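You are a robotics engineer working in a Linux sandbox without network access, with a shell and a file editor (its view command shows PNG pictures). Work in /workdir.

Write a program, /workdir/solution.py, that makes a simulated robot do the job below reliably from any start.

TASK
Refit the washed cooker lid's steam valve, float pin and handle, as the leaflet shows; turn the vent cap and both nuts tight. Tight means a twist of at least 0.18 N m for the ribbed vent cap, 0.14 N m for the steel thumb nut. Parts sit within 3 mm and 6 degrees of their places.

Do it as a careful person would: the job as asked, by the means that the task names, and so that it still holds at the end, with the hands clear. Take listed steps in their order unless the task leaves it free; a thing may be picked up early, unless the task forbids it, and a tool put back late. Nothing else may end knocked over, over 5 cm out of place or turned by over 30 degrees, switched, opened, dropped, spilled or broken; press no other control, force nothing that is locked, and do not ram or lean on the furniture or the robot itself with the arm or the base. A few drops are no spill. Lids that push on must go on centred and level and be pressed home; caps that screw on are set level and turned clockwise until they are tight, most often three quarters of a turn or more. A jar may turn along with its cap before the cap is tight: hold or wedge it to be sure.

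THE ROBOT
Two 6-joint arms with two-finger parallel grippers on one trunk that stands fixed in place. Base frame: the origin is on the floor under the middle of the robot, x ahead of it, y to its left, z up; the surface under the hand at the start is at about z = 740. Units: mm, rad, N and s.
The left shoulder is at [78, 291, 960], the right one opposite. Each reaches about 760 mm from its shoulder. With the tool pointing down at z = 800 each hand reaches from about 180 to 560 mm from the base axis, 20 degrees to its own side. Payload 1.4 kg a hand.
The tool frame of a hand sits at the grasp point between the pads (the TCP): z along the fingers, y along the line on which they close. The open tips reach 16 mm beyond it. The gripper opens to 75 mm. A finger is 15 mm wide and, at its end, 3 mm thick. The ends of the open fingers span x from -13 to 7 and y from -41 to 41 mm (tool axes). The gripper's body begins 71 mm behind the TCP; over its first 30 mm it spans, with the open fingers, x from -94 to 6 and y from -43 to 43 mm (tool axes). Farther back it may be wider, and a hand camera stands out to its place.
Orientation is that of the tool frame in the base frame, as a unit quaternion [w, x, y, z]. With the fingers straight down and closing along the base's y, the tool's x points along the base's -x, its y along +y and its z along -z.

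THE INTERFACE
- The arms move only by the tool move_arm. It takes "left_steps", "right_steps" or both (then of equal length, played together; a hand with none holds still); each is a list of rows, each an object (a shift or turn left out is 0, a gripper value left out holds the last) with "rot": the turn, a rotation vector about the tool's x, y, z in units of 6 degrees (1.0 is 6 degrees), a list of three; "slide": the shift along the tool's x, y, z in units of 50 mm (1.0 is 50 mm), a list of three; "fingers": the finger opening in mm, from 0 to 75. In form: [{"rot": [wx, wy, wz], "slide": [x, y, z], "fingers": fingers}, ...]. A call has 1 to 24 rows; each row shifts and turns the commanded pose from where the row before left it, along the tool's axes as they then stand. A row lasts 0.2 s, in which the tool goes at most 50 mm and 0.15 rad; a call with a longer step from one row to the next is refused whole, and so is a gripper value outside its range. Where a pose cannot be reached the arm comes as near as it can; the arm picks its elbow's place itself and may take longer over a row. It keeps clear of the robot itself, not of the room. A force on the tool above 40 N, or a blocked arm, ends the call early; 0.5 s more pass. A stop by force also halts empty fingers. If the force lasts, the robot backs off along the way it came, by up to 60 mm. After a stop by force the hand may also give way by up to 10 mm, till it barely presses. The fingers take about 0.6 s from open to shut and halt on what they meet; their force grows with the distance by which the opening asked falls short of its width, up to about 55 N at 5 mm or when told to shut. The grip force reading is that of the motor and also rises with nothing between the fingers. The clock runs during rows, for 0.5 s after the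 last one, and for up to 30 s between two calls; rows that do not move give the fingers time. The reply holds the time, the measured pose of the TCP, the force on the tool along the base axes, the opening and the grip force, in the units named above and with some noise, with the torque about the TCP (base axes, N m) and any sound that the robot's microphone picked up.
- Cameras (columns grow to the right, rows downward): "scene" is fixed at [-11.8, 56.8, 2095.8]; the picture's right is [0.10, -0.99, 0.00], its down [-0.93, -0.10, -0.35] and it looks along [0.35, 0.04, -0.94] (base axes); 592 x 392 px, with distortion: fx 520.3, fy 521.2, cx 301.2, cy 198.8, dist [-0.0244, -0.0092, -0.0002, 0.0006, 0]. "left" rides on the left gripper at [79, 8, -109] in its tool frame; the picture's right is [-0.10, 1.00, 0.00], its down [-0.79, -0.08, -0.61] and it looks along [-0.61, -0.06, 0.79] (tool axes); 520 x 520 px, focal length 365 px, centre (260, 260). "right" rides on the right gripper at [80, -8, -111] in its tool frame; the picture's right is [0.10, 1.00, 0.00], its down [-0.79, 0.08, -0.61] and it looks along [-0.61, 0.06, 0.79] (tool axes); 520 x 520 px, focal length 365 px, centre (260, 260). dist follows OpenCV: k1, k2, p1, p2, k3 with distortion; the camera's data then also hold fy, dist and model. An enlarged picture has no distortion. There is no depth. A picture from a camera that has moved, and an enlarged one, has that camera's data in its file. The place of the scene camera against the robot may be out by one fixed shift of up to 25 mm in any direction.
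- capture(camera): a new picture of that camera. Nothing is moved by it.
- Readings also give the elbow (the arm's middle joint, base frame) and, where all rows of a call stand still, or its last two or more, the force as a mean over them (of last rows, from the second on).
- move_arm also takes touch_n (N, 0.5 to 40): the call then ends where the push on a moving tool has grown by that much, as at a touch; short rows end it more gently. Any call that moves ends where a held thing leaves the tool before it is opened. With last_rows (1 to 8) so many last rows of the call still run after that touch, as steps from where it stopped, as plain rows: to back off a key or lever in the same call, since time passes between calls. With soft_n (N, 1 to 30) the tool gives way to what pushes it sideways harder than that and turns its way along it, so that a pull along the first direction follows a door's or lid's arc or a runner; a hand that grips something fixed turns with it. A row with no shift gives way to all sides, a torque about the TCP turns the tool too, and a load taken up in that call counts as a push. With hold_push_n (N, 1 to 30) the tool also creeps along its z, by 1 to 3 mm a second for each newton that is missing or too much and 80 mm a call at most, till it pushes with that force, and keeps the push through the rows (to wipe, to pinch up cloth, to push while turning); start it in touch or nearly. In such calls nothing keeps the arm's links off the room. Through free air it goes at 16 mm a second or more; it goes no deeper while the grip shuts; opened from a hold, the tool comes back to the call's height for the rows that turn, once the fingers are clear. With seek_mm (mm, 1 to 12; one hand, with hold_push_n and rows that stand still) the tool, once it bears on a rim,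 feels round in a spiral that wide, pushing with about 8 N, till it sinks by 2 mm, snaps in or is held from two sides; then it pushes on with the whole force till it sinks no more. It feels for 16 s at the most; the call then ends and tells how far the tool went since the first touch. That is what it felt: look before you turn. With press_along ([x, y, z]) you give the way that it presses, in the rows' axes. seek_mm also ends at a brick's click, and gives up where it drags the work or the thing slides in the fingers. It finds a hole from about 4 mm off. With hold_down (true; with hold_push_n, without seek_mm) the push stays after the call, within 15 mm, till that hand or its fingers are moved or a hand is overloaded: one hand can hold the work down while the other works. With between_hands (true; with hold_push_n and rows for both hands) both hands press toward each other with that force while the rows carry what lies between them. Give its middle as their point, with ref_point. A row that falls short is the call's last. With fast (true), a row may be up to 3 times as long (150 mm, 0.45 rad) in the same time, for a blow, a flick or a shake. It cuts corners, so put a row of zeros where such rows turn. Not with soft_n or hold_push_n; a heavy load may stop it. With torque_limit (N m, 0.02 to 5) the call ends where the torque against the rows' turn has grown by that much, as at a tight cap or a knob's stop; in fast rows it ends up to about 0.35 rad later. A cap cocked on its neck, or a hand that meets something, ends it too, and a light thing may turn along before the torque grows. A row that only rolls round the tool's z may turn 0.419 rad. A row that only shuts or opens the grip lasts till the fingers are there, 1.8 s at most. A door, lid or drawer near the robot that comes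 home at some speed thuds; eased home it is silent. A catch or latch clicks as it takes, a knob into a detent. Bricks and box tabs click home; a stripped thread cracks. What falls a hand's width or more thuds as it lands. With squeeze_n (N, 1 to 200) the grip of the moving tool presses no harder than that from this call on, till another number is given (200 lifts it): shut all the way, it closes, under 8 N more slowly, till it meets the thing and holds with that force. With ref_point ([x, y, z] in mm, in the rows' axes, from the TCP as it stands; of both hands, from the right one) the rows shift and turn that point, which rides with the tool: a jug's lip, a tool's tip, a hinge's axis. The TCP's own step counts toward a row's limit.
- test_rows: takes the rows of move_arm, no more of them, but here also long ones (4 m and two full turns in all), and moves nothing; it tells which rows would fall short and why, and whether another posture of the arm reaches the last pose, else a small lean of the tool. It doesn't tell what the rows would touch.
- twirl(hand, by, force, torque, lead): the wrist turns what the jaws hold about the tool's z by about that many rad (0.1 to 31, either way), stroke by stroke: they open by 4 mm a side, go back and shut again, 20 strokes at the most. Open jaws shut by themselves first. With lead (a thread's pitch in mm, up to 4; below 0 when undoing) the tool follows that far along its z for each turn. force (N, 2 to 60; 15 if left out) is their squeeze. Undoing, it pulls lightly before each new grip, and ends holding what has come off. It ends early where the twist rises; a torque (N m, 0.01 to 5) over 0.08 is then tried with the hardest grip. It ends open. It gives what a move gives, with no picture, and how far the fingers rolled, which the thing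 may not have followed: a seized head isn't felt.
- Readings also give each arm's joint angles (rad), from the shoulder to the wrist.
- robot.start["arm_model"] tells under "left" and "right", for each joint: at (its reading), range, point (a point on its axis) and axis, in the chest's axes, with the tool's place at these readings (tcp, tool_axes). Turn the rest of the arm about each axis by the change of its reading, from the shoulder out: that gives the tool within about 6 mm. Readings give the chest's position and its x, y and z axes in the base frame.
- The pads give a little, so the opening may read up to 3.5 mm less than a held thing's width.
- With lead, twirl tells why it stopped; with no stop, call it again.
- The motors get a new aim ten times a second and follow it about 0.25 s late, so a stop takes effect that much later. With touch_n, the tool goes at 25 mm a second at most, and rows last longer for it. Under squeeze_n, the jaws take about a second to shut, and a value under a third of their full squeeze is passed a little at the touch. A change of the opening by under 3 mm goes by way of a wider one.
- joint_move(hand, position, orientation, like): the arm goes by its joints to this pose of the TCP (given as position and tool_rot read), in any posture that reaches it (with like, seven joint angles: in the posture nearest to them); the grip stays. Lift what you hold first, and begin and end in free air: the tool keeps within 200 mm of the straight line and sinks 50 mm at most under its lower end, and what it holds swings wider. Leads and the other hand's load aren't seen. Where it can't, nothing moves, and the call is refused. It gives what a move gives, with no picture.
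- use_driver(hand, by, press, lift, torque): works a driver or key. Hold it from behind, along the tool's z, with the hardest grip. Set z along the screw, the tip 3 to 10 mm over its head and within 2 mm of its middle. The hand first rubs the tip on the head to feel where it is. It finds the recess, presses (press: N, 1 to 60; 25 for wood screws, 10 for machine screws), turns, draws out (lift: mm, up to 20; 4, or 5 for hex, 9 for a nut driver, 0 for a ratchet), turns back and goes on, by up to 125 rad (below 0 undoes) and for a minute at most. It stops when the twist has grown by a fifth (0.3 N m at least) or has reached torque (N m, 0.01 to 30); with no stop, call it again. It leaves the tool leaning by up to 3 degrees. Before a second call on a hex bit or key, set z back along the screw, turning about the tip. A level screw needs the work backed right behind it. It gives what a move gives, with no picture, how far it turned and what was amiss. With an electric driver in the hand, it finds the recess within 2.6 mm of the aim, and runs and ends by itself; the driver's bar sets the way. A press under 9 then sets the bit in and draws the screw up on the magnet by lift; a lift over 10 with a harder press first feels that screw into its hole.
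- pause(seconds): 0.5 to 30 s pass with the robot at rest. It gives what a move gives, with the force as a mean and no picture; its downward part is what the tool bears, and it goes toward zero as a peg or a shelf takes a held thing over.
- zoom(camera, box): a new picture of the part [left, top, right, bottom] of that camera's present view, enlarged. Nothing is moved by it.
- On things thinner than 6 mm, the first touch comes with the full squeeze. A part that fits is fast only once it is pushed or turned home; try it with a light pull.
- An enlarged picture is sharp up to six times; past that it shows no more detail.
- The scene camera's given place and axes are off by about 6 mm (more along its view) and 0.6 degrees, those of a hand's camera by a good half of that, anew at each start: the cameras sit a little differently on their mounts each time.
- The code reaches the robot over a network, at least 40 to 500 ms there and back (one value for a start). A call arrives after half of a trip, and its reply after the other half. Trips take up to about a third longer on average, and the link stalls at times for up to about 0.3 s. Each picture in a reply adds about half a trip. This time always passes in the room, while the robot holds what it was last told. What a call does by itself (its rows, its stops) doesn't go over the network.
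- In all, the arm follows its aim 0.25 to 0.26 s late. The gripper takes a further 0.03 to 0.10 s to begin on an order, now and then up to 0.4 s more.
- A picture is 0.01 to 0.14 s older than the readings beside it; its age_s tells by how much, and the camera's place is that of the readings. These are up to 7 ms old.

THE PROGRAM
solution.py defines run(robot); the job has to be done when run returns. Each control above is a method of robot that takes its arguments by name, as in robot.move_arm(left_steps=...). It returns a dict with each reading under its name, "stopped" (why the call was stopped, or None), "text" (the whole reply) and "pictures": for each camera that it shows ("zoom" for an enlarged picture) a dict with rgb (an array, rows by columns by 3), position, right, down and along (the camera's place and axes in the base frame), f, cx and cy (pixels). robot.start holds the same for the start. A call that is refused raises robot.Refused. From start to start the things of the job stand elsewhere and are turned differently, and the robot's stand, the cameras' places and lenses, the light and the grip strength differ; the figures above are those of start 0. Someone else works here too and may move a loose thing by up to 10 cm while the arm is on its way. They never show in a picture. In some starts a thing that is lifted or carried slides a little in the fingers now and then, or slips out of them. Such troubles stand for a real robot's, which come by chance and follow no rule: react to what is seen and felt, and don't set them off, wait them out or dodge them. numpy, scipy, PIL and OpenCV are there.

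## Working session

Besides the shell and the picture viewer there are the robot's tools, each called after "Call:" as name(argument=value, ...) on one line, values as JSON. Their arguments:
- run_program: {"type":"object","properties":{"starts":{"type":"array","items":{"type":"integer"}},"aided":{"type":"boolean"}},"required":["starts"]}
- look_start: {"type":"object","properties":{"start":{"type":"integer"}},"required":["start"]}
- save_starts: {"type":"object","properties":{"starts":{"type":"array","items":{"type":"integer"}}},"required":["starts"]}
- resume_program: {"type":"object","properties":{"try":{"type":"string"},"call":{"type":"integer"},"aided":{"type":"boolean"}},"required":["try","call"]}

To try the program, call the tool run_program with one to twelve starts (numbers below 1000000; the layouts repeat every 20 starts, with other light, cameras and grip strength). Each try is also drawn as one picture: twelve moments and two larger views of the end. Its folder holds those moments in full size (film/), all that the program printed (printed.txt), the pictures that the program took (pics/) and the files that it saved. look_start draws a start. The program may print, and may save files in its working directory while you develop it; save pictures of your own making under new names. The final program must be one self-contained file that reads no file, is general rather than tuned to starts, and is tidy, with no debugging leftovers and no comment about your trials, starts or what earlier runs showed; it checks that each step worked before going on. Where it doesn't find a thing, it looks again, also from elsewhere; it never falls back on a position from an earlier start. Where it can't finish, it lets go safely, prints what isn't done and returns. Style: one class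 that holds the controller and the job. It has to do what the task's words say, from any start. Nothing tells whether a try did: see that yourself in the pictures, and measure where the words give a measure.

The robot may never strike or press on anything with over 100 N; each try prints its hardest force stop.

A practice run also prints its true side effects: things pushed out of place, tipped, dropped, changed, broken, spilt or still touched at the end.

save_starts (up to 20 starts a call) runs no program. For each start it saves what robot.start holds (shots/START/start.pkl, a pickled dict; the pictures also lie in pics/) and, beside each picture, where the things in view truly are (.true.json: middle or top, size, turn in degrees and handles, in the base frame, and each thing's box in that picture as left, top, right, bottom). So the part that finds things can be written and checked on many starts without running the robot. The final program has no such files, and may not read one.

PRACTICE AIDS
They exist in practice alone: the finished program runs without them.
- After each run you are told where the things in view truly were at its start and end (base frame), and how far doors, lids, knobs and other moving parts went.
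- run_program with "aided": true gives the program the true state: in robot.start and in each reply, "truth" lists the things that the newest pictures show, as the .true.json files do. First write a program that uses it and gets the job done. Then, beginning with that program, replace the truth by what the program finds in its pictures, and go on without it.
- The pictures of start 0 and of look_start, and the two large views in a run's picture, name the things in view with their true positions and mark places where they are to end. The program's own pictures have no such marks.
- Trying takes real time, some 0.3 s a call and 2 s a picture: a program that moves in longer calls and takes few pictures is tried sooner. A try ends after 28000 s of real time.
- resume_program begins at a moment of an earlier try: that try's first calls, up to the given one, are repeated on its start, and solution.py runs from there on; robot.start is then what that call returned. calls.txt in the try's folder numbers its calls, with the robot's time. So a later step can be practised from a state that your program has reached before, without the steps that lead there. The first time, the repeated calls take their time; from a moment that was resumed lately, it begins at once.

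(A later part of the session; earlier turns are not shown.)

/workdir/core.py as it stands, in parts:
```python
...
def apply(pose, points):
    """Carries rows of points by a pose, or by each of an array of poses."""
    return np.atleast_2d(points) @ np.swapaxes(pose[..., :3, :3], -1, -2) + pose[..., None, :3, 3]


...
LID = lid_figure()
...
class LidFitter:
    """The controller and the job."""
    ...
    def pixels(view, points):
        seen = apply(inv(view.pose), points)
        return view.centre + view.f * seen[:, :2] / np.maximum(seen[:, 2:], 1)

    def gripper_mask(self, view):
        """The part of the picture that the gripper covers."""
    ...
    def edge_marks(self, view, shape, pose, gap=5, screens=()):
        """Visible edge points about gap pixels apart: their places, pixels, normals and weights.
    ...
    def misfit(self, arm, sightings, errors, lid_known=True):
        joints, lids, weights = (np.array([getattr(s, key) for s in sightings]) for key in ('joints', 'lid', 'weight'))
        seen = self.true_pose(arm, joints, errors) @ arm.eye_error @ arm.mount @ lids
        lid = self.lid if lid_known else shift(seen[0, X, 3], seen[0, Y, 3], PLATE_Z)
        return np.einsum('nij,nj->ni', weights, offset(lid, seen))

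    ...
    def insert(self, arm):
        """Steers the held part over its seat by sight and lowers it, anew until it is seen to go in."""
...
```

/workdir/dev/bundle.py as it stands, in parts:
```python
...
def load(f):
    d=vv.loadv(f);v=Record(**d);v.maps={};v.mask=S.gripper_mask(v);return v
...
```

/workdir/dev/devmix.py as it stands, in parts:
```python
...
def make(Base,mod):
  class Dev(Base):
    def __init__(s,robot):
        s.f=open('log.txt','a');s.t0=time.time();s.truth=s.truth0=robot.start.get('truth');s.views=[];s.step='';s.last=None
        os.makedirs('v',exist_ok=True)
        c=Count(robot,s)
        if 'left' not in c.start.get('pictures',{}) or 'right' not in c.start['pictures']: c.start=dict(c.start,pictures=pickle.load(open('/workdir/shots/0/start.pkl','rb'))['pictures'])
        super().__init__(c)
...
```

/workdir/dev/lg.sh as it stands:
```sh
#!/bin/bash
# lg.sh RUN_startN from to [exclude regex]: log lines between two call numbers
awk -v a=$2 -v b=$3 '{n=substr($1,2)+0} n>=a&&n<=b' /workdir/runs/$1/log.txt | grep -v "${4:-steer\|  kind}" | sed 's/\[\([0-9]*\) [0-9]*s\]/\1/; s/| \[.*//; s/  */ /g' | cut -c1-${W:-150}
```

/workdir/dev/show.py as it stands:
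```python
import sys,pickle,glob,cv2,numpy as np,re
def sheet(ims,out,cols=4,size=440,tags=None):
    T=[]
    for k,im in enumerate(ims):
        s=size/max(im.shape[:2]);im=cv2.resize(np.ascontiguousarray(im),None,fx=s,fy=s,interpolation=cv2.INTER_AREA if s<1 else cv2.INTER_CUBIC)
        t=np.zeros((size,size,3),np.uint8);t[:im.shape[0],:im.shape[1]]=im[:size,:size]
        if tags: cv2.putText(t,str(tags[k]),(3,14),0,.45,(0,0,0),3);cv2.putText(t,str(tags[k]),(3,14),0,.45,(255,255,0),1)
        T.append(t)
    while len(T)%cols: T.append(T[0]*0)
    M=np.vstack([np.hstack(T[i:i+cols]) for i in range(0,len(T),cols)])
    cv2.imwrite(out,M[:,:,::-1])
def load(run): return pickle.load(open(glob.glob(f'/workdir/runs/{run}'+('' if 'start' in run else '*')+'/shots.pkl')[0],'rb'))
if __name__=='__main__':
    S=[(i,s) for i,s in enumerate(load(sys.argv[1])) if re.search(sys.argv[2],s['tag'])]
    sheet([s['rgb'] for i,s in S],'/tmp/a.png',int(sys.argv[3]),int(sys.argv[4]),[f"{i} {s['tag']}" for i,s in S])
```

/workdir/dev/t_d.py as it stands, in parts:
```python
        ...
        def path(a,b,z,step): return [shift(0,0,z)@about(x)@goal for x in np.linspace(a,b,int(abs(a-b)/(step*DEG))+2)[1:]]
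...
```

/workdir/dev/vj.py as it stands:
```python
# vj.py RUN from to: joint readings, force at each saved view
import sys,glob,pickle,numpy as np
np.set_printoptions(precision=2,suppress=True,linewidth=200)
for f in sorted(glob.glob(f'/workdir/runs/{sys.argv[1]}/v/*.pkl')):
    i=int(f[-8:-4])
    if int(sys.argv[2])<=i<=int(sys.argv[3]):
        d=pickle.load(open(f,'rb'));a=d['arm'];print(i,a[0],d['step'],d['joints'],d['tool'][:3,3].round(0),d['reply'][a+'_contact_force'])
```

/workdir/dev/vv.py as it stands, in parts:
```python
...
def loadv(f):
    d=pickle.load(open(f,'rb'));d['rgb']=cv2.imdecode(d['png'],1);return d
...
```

```bash
cd /workdir; W=200 dev/lg.sh 035_start69 440 520 "  kind"
```

```text
442 sight handle 0.82 [ 0.16 0.93 -0.39 13.13 3.54 0.74]
442 PLAN handle right -1.23 final 18.5 7
448 sight handle 0.7 [ 0.97 -0.78 -0.05 -11.33 -1.85 -3.38]
448 PLAN handle right -0.97 final 18.0 7
453 sight handle 0.81 [ 0.25 1.03 -0.04 10.85 1.97 3.16]
455 steer [-0.63 2.26 -0.04 -2.59 -1.72 -0.21] sag [0. 0. 0. 0. 0. 0.]
456 steer [-0.17 1.51 -0.01 -0.28 -0.34 8.54] sag [-0.64 3.2 -3.2 3.2 0.44 -0.4 ]
457 sight handle 0.77 [-0.14 0.7 0.29 1.71 0.05 0.68]
459 CALL move_arm stopped: stopped in row 3 (right hand): the force on the tool passed its limit at 40 N (the readings are from after the stop); the commanded pose is now the measured one [0.237, 1.26
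459 SETBACK the right hand was stopped: stopped in row 3 (right hand): the force on the tool passed its limit at 40 N (the readings are from after the stop); the commanded pose is now the measured one
462 CALL move_arm stopped: stopped in row 2 (right hand): the force on the tool passed its limit at 40 N (the readings are from after the stop); the commanded pose is now the measured one [0.237, 1.25
462 SETBACK the right hand was stopped: stopped in row 2 (right hand): the force on the tool passed its limit at 40 N (the readings are from after the stop); the commanded pose is now the measured one
465 CALL move_arm stopped: stopped in row 3 (right hand): the force on the tool passed its limit at 40 N (the readings are from after the stop); the commanded pose is now the measured one [0.239, 1.22
465 SETBACK the right hand was stopped: stopped in row 3 (right hand): the force on the tool passed its limit at 40 N (the readings are from after the stop); the commanded pose is now the measured one
468 CALL move_arm stopped: stopped in row 4 (right hand): the force on the tool passed its limit at 40 N (the readings are from after the stop); the commanded pose is now the measured one [0.237, 1.22
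468 SETBACK the right hand was stopped: stopped in row 4 (right hand): the force on the tool passed its limit at 40 N (the readings are from after the stop); the commanded pose is now the measured one
472 STATE 472 handle
472 cpu 136
472 PLAN handle right -1.23 final 18.5 7
477 sight handle 0.75 [ -0.01 -2.03 0.24 -13.75 0.14 -2. ]
477 PLAN handle right -0.99 final 18.0 7
482 sight handle 0.23 [-0.66 1.81 -0.76 12.22 3.01 -0.12]
482 SETBACK the handle is not where it was
491 FOUND handle [ 592.08 -142.86 765.03] 90.0
491 searched
492 STATE 492 handle
492 cpu 154
492 SETBACK the handle lies where no hand can take it
498 FOUND handle [ 591.18 -142.49 765.43] 90.0
498 searched
499 STATE 499 handle
499 cpu 179
499 SETBACK the handle lies where no hand can take it
505 FOUND handle [ 591.42 -141.89 765.1 ] 90.0
505 searched
506 STATE 506 handle
506 cpu 202
506 SETBACK the handle lies where no hand can take it
512 FOUND handle [ 591.64 -141.96 765.94] 90.0
512 searched
513 STATE 513 handle
513 cpu 223
513 SETBACK the handle lies where no hand can take it
513 Traceback (most recent call last):
```

```bash
cd /workdir; n=$(grep -m1 "STATE.*handle" runs/035_start71/log.txt | cut -d' ' -f4); W=170 dev/lg.sh 035_start71 $n $((n+110)) "  kind"; grep -c "kind" runs/035_start77/log.txt; grep "FOUND" runs/035_start77/log.txt | head -12; grep "kind valve ball" runs/035_start77/log.txt | head -30
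```

```text
538 STATE 538 handle
538 cpu 226
538 PLAN handle right -2.63 relay 12.0 7
542 sight handle 0.8 [ 0.12 -0.32 -0.05 -0.84 -0.47 -2.44]
544 steer [ 0.12 -0.21 0.29 -1.15 -0.33 -0.76] sag [-0.71 2.58 -6.05 4.59 -0.19 -0.56]
545 sight handle 0.74 [-0.15 -0.46 -0.23 0.49 -0. -0.09]
547 steer [-0.11 0.01 -0.05 -0.12 0.6 -0.49] sag [-0.9 1.11 -2.85 1.39 -0.97 -2.64]
549 steer [-0. 0.11 -0.19 -0.72 -0.4 -0.24] sag [ 0.51 2.1 -3.06 0.65 0.12 -1.09]
550 clamp 11.1 55.9
552 hold handle 0.8 [-0.16 0.18 0.19 1.09 0.4 -0.69] [ 2.82 -33.59 10.37]
558 hold handle 0.82 [ 0.32 -0.11 -0. -0.06 0.09 -0.09] [ 2.76 -33.5 10.29]
560 steer [ 0.47 -0.27 -0. -0.36 0.72 2.23] sag [ 0.21 1.98 -2.34 0.59 0.11 -0.06]
561 steer [-0.03 -0.42 0.07 0.72 -0.75 1.7 ] sag [-0.16 0.49 -1.23 1.72 -3.09 0.13]
587 FOUND handle [ 308.41 -311.62 751.57] 95.0
587 searched
588 STATE 588 handle
588 cpu 277
588 PLAN handle right -2.57 relay 12.0 7
592 sight handle 0.07 [-0.03 -1.95 -0.41 1.31 -1.48 2.68]
592 SETBACK the handle is not where it was
600 FOUND handle [ 375.01 -367.85 751.05] 94.0
600 searched
601 STATE 601 handle
601 cpu 291
601 PLAN handle right -2.64 relay 12.0 7
605 sight handle 0.82 [ 0.94 -1.01 0.19 1.93 -0.98 -1.78]
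607 steer [-0.32 0.01 -0.31 0.19 -0.05 -0.05] sag [-0.54 -1.25 -2.31 4.26 -5.03 -1.93]
608 sight handle 0.74 [-0.19 0.25 -0.04 -0.17 -0.23 -0.08]
610 steer [-0.13 -0.14 0.24 -0.57 0.19 -1.71] sag [ 0.62 -0.92 -2.63 4.41 -2.05 0.76]
612 steer [-0.08 0.06 -0.18 0.62 -0.55 0.17] sag [ 1.21 -0.27 0.44 1.21 -1.56 -0.46]
613 clamp 11.0 56.2
615 hold handle 0.8 [ 0.88 -0.09 -0.12 -0.15 0.32 -0.87] [ 2.14 -33.71 11.6 ]
620 hold handle 0.78 [ 0.12 -0.04 0.06 0.11 0.11 -0.03] [ 2.24 -33.6 11.57]
622 steer [ 0.66 0.46 -0.64 -1.11 0.62 -0.2 ] sag [ 0.94 0.56 -1.4 2.73 -0.74 0.38]
631 FOUND handle [ 282.97 -372.75 752.45] 93.0
631 searched
632 STATE 632 handle
632 cpu 305
632 PLAN handle right -2.47 relay 12.0 7
636 sight handle 0.86 [ 1.45 0.14 0.52 -0.31 -0.08 -0.55]
638 steer [-0.5 -0.38 -0.09 1.68 -0.86 1.75] sag [-0.81 2.6 0.75 3.19 -3.87 1.18]
639 sight handle 0.78 [ 0.06 -0.11 0.45 -0.13 0.63 -0.42]
641 steer [-0.13 -0.2 0.13 1.05 -1.59 0.34] sag [ 0.44 -0.6 0.68 2.32 -1.55 2.81]
642 steer [-0.23 0.03 -0.16 0.51 -0.09 0.26] sag [-1.06 -0.31 -0.65 2.29 -1.6 0.36]
644 steer [-0.17 -0.2 0.24 0.7 1.03 -0.08] sag [ 0.16 -0.63 -0.98 1.99 0.24 2.57]
645 steer [ 0.09 -0.16 0.15 0.55 0.16 -0.11] sag [ 2.6 -1.45 0.44 -0.53 0.86 3.31]
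646 clamp 11.1 56.2
648 hold handle 0.77 [ 0.13 -0. 0.38 -0.05 0.44 -0.55] [ 0.48 34.45 10.66]
540
[84 260s] FOUND valve body [508.74 145.2  766.  ] 0.0
[85 311s] FOUND sealing ring [436.   149.24 756.  ] 0.0
[92 384s] FOUND float pin [393.54 279.44 751.5 ] 0.0
[99 429s] FOUND vent cap [613.11 233.12 771.5 ] 0.0
[110 477s] FOUND handle [ 363.68 -267.6   759.9 ] 0.0
[111 484s] FOUND right nut [ 570.32 -248.01  759.5 ] 0.0
[141 593s] FOUND left nut [ 594.16 -336.26  759.5 ] 0.0
[273 1698s] FOUND valve body [510.93 147.66 766.  ] 0.0
[274 1708s] FOUND vent cap [613.93 233.56 771.5 ] 0.0
[279 1729s] FOUND float pin [392.49 279.24 751.5 ] 0.0
[280 1748s] FOUND sealing ring [434.95 151.53 756.  ] 0.0
[291 1790s] FOUND right nut [ 571.99 -250.26  759.5 ] 0.0
[92 374s]   kind valve ball 0.43 37 True [0.8  0.87 1.  ] 0.0 [399.33 276.22 751.77]
[273 1693s]   kind valve ball 0.43 34 True [0.   1.29 1.  ] 0.0 [519.65 145.88 764.5 ]
[279 1724s]   kind valve ball 0.46 37 True [0.81 0.76 1.  ] 0.0 [398.7  278.91 751.49]
[1113 6086s]   kind valve ball 0.44 36 True [0.   1.38 1.  ] 0.0 [516.9  158.57 758.94]
[1569 8689s]   kind valve ball 0.43 37 True [0.   1.36 1.  ] 0.0 [519.25 160.79 759.51]
[1779 9648s]   kind valve ball 0.43 38 True [0.   1.36 1.  ] 0.0 [514.02 160.92 759.86]
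```

```bash
cd /workdir; cat > /tmp/q.py <<'E'
import glob,pickle,numpy as np,sys,cv2
sys.path.insert(0,'/workdir');sys.path.insert(0,'/workdir/dev')
from core import *
from vv import loadv
from show import sheet
ims=[];tags=[]
P=np.array([433+14,329,760.])
for f in sorted(glob.glob('/workdir/runs/035_start77/v/*.pkl'))[:170]:
    d=loadv(f)
    if d['step']!='search': continue
    v=Record(**d);u=LidFitter.pixels(v,P)[0]
    if (u>40).all() and (u<480).all() and u[1]<330 and apply(inv(v.pose),P)[0,2]>0:
        h=int(v.f*55/apply(inv(v.pose),P)[0,2]);im=cv2.getRectSubPix(d['rgb'],(2*h,2*h),tuple(u.astype(float)));ims.append(cv2.resize(im,(400,400)));tags.append(f"{d['id']} f{v.f:.0f}")
print(d['lid'][:3,3]);sheet(ims[:8],'/tmp/a.png',4,400,tags)
E
python3 /tmp/q.py
```

```text
[529.59065636 -85.38349289 777.5       ]
```

View /tmp/a.png

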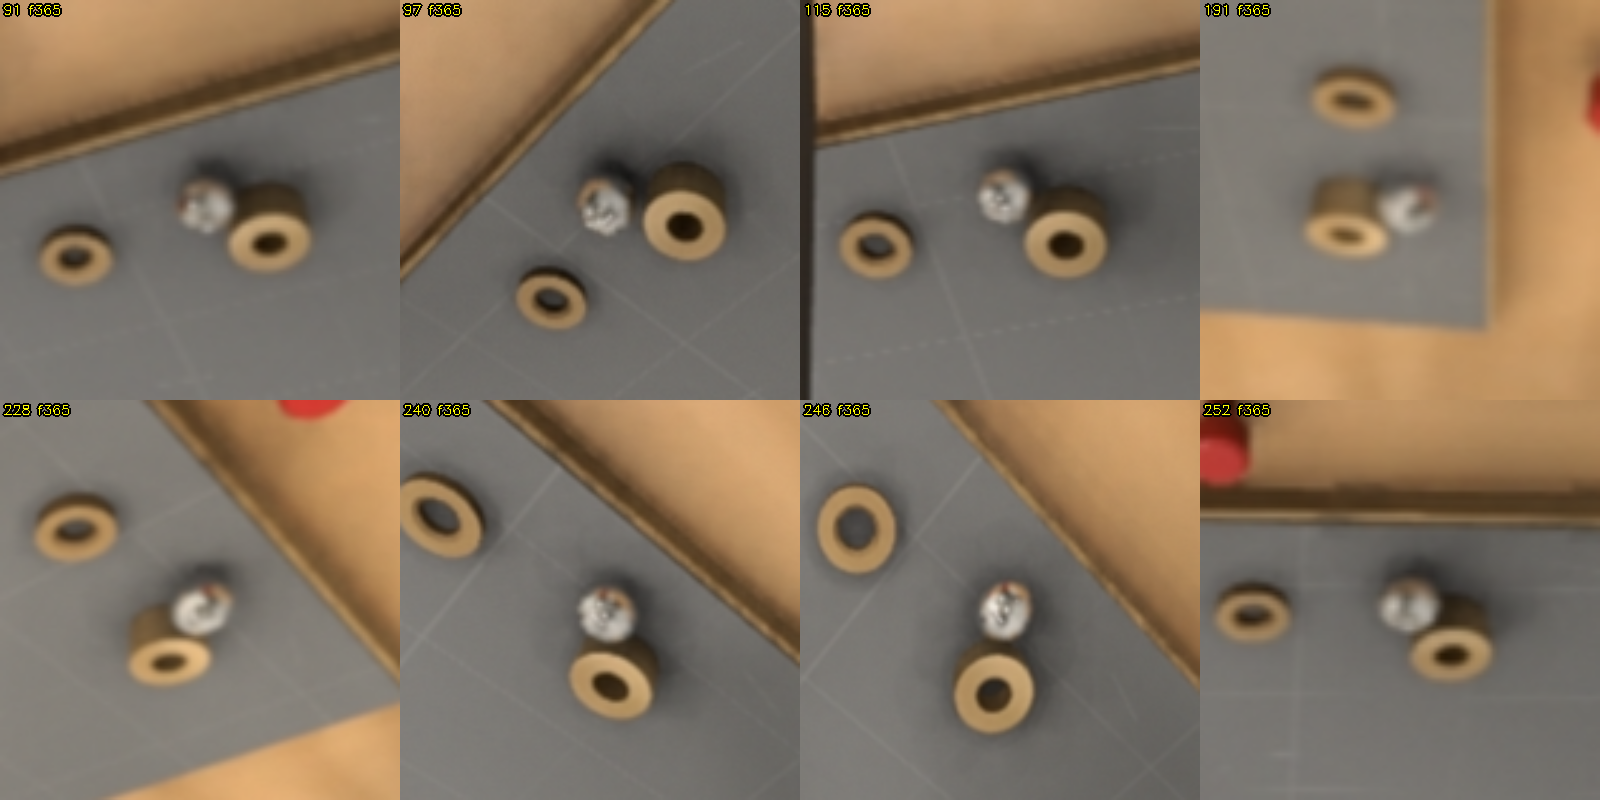

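```bash
cd /workdir; W=170 dev/lg.sh 035_start71 649 900 "  kind\|steer" | head -50;  python3 dev/vv.py '035_start71:545,552,558,565-587,620,626-631' 5 380 | head
```

```text
653 hold handle 0.78 [ 0.38 -0.1 0.3 -0.28 -0.06 0.65] [ 0.2 34.39 11.31]
688 FOUND handle [ 287.73 -333.16 751.86] 93.0
688 searched
689 STATE 689 handle
689 cpu 375
689 PLAN handle right -2.52 relay 12.0 7
693 sight handle 0.87 [ 1.36 0.48 0.21 -0.58 -0.46 -0.32]
696 sight handle 0.78 [-0.16 -0.17 0.42 0.09 0.35 -0.13]
702 clamp 11.0 56.4
704 hold handle 0.76 [-0.15 0.05 0.2 -0.16 0.47 -0.38] [ 0.87 34.47 10.44]
709 hold handle 0.79 [ 0.41 -0.11 0.29 -0.27 -0.08 0.69] [ 0.6 34.39 11.13]
720 FOUND handle [ 339.8 -310.6 751.32] 94.0
720 searched
721 STATE 721 handle
721 cpu 391
721 PLAN handle right -2.51 relay 12.0 7
725 sight handle 0.82 [ 0.99 -0.58 0.02 0.37 0.4 -0.79]
728 sight handle 0.69 [-0.31 0.12 0.34 0.39 0.65 -0.57]
733 clamp 11.0 56.2
735 hold handle 0.75 [ 0.82 0.46 0.35 -0.28 0.25 -0.31] [ 0.8 34.27 10.79]
739 hold handle 0.77 [ 0.25 -0.14 0.25 -0.35 0.07 0.56] [ 0.45 34.34 11.35]
751 FOUND handle [ 308.22 -284.95 751.28] 93.0
751 searched
752 STATE 752 handle
752 cpu 412
752 PLAN handle right -2.41 relay 12.0 7
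756 sight handle 0.84 [ 1.7 0.36 -0.08 -0.48 0.58 -0.15]
759 sight handle 0.75 [-0.36 0.04 0.43 -0.36 0.26 -0.24]
768 clamp 11.3 55.8
770 hold handle 0.78 [-0.4 0.02 0.46 -1.52 0.61 -0.43] [-0.4 34.61 10.19]
774 hold handle 0.79 [ 0.43 -0.13 0.26 -0.22 -0.22 0.59] [-0.61 34.39 10.78]
```

View /tmp/a.png

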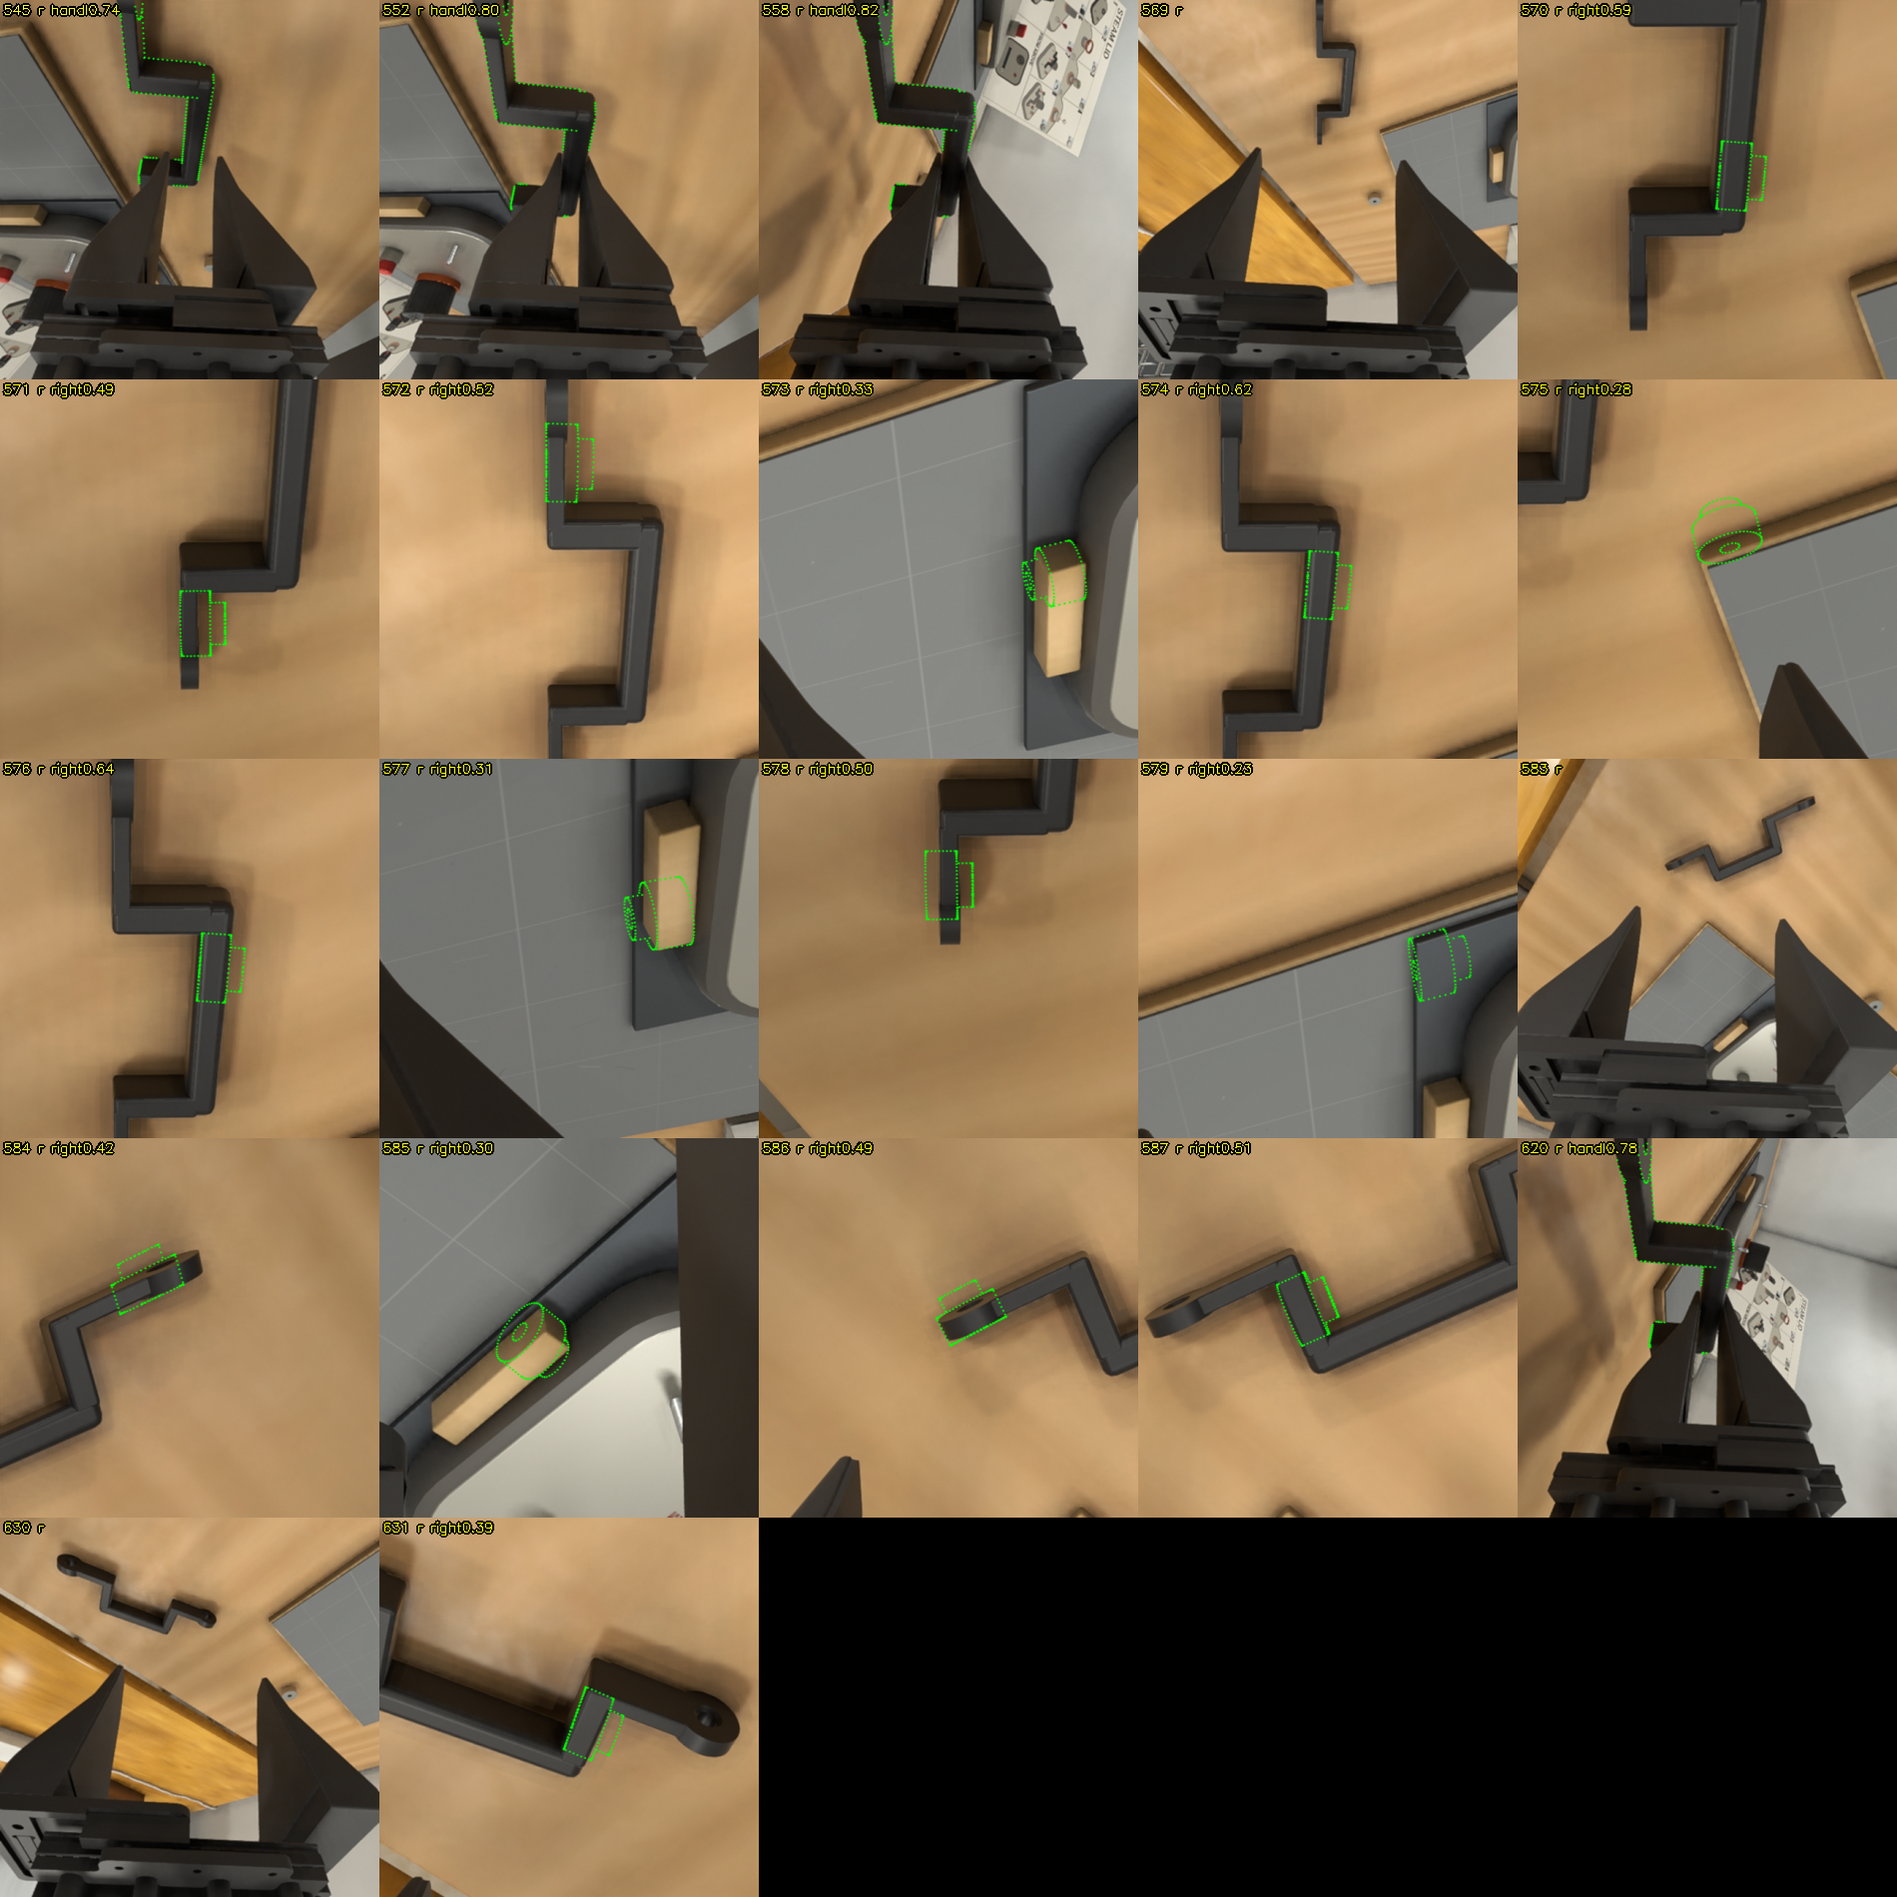

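```bash
cd /workdir; grep "CALL" runs/035_start69/log.txt | grep -v "torque grew" | cut -c1-20,190-420; python3 dev/vj.py 035_start69 436 490; python3 - <<'E'
import pickle,glob,numpy as np
np.set_printoptions(precision=3,suppress=True,linewidth=200)
st=pickle.load(open(sorted(glob.glob('/workdir/runs/035_start69/state_4[37]*'))[0],'rb'));print(st['lid'][:3,3],st['arms'][1].errors,[ (p['name'],p['pose'][:3,3]) for p in st['parts']][5])
s=pickle.load(open('/workdir/shots/9/start.pkl','rb'));m=s['arm_model']['right'];print(m if not isinstance(m,dict) else {k:v for k,v in m.items()})
E
python3 dev/vv.py '035_start69:442,448,453,457,477,482,491' 4 460
```

```text
[459 1439s]   CALL mured one [0.237, 1.269, 0.0, 0.592, 1.162, 1.133, -1.613] [591.7, -139.6, 784.3] [11.7, 2.7, -1.1] | ["right joints allow a turn about the tool's z of: [0.175, -0.349]", 'stops so far: 1, the hardest at 40 N', 'stopped in row 3 (ri
[462 1442s]   CALL mured one [0.237, 1.253, 0.0, 0.597, 1.15, 1.131, -1.613] [595.5, -138.9, 791.3] [9.6, 2.0, 0.1] | ["right joints allow a turn about the tool's z of: [0.175, -0.349]", 'stops so far: 2, the hardest at 40 N', 'stopped in row 2 (right
[465 1447s]   CALL mured one [0.239, 1.223, 0.0, 0.606, 1.136, 1.133, -1.611] [601.6, -136.3, 806.5] [8.9, 2.3, -0.3] | ["right joints allow a turn about the tool's z of: [0.175, -0.349]", 'stops so far: 3, the hardest at 40 N', 'stopped in row 3 (rig
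[468 1451s]   CALL mured one [0.237, 1.225, 0.0, 0.579, 1.162, 1.133, -1.618] [601.5, -137.5, 811.6] [5.5, 0.9, -1.0] | ["right joints allow a turn about the tool's z of: [0.175, -0.349]", 'stops so far: 4, the hardest at 40 N', 'stopped in row 4 (rig
442 r handle pick [ 0.23  1.16  0.57  1.19  1.13 -1.62] [ 591. -150.  840.] [-18.8, -2.9, -4.4]
448 r handle pick [ 0.26  0.82  1.27  0.69  1.23 -1.59] [ 564. -154.  827.] [7.4, 0.9, 0.3]
453 r handle pick [ 0.24  1.16  0.55  1.2   1.14 -1.6 ] [ 587. -143.  842.] [-10.9, -1.4, -2.0]
457 r handle pick [ 0.24  1.24  0.56  1.19  1.14 -1.6 ] [ 580. -146.  803.] [-17.6, -4.2, -2.6]
477 r handle pick [ 0.26  0.79  1.28  0.66  1.23 -1.58] [ 572. -152.  842.] [4.0, 0.3, 0.9]
482 r handle pick [ 0.24  1.17  0.56  1.2   1.13 -1.61] [ 587. -140.  838.] [-8.3, -2.3, -3.1]
489 r search [0.52 0.41 1.5  0.76 1.82 0.48] [ 450. -106.  936.] [0.8, 0.2, -0.6]
490 r search [0.52 0.41 1.5  0.76 1.82 0.48] [ 450. -106.  936.] [0.8, 0.2, -0.6]
[503.201  69.382 777.5  ] [ 0.004  0.002 -0.006  0.113 -0.004  0.057 -0.005  0.007  0.     0.512  0.4   -0.04  -0.002  0.009  0.002 11.798 -3.702 -0.959] ('handle', array([ 566.031, -146.095,  752.   ]))
{'at': [0.83846, 0.43738, 0.0, 1.29922, 1.39347, 1.56067, 0.83357], 'range': [[-2.58309, 3.01942], [-1.53589, 2.05949], [0.0, 0.0], [0.03491, 3.05433], [-1.53589, 1.53589], [0.03491, 3.10669], [-2.05949, 2.05949]], 'point': [[60.0, -300.0, -40.9], [73.4, -285.1, 0.0], [73.4, -285.1, 0.0], [148.1, -202.0, 239.2], [316.3, -14.9, 257.9], [343.3, 15.1, 184.4], [316.9, -13.7, 148.6]], 'axis': [[0.0, 0.0, 1.0], [-0.7436, 0.6686, 0.0], [0.0, 0.0, 0.0], [-0.7436, 0.6686, 0.0], [-0.7436, 0.6686, 0.0], [-0.6686, -0.7436, -0.0117], [0.0003, 0.0155, -0.9999]], 'slides': [False, False, False, False, False, False, False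], 'tcp': [272.9, -11.9, 17.6], 'tool_axes': [[-1.0, -0.0049, -0.0004], [-0.0049, 0.9999, 0.0155], [0.0003, 0.0155, -0.9999]]}
```

View /tmp/a.png

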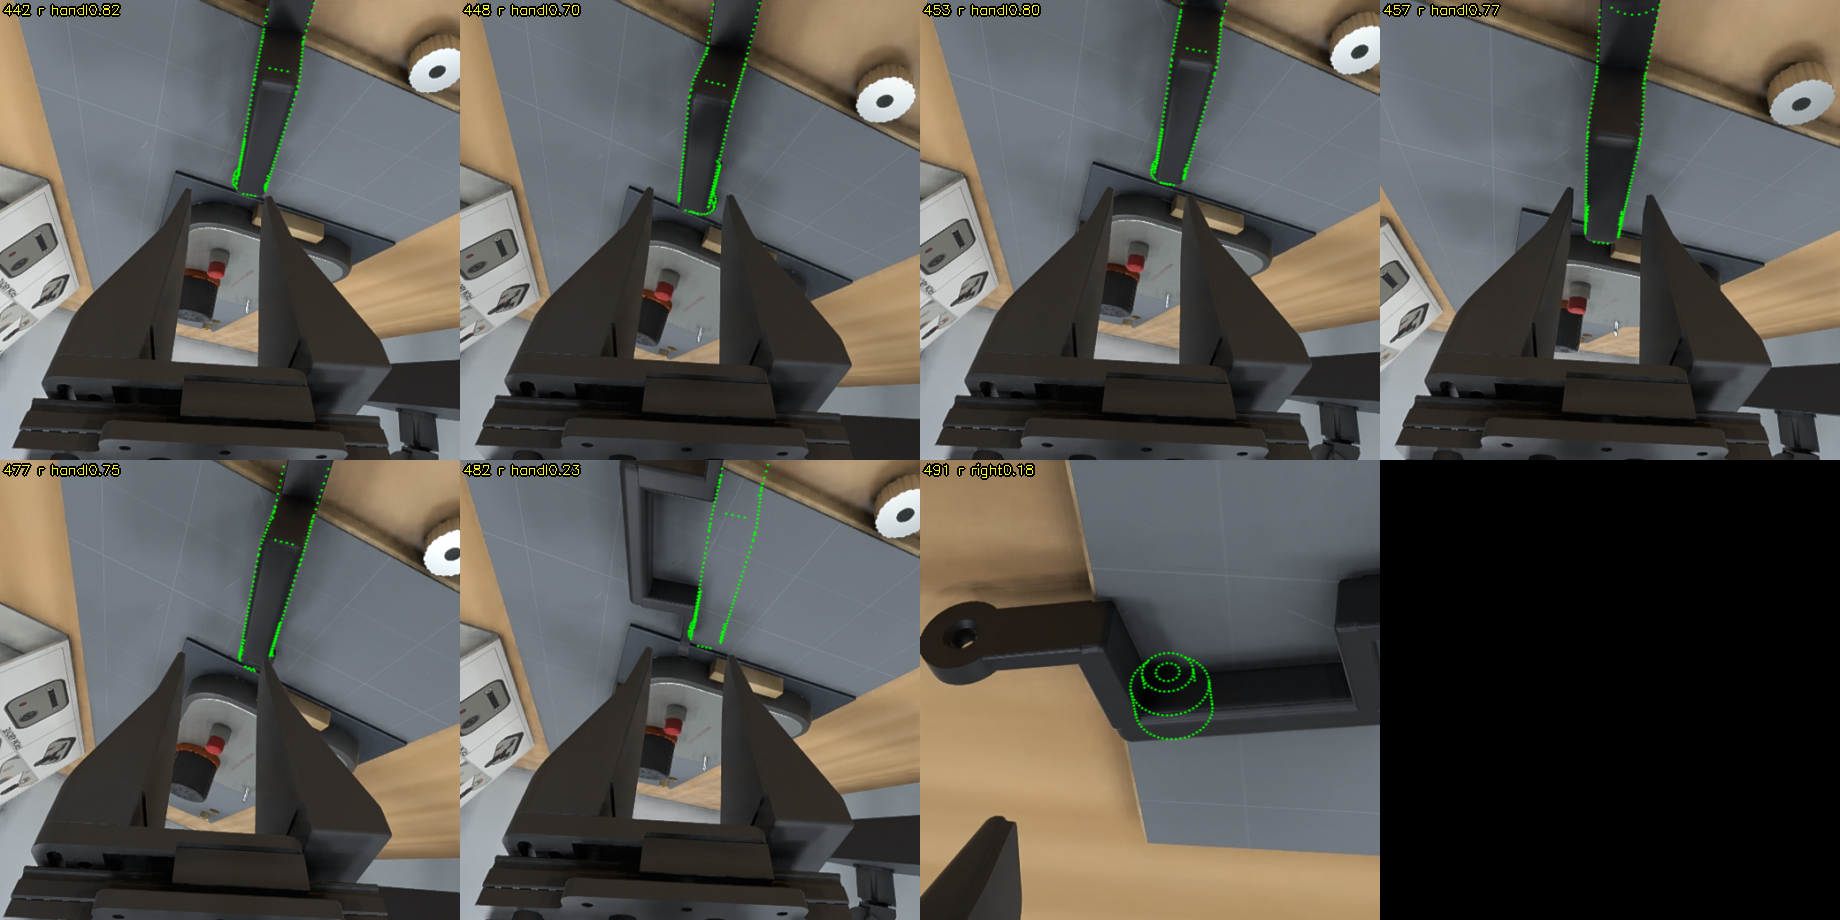

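```bash
cd /workdir; cat > /tmp/q.py <<'E'
import glob,pickle,numpy as np,sys,cv2
sys.path.insert(0,'/workdir');sys.path.insert(0,'/workdir/dev')
from core import *
from vv import loadv
from show import sheet
np.set_printoptions(precision=2,suppress=True,linewidth=200)
st=pickle.load(open(sorted(glob.glob('/workdir/runs/035_start69/state_4[37]*'))[0],'rb'))
s=LidFitter(Record(start=pickle.load(open('/workdir/shots/0/start.pkl','rb'))));s.lid=st['lid'];s.arms=st['arms'];arm=s.arms[1]
for g,m in zip(arm.sightings,s.misfit(arm,arm.sightings,arm.errors)): print(g.joints,norm(m).round(1))
ims=[];tags=[]
for i in (442,448,453,457,477,482):
    d=loadv(f'/workdir/runs/035_start69/v/{i:04d}.pkl');v=Record(**d);v.maps={};v.mask=s.gripper_mask(v);im=d['rgb'].copy()
    cap=s.parts[3];pin=s.parts[4]
    for sh,P in ((LID,s.lid),(cap.shape,s.lid@cap.seat),(pin.shape,s.lid@pin.seat),(s.parts[5].shape,st['parts'][5]['pose']),(s.parts[7].shape,st['parts'][7]['pose']),(s.parts[6].shape,st['parts'][6]['pose'])):
        for p in s.edge_marks(v,sh,P,3)[1]: cv2.circle(im,tuple(np.round(p*8).astype(int)),5,(0,255,0),-1,cv2.LINE_AA,3)
    ims.append(im);tags.append(f'{i} {v.joints}')
sheet(ims,'/tmp/a.png',3,620,tags)
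E
python3 /tmp/q.py
```

```text
[ 0.56  0.74  0.73  1.38  1.57 -0.01] 0.8
[0.78 0.74 0.91 1.06 1.72 0.46] 0.8
[ 0.55  0.46  1.61  0.45  1.24 -0.97] 1.5
[0.86 0.45 1.69 0.31 1.88 0.16] 1.4
[ 0.39  0.88  0.95  0.95  0.92 -0.87] 1.1
[1.02 0.98 0.77 1.11 2.25 1.11] 2.3
[ 0.77  0.76  1.01  0.93  1.61 -1.1 ] 1.0
[0.56 0.73 1.1  0.83 1.32 0.03] 1.4
```

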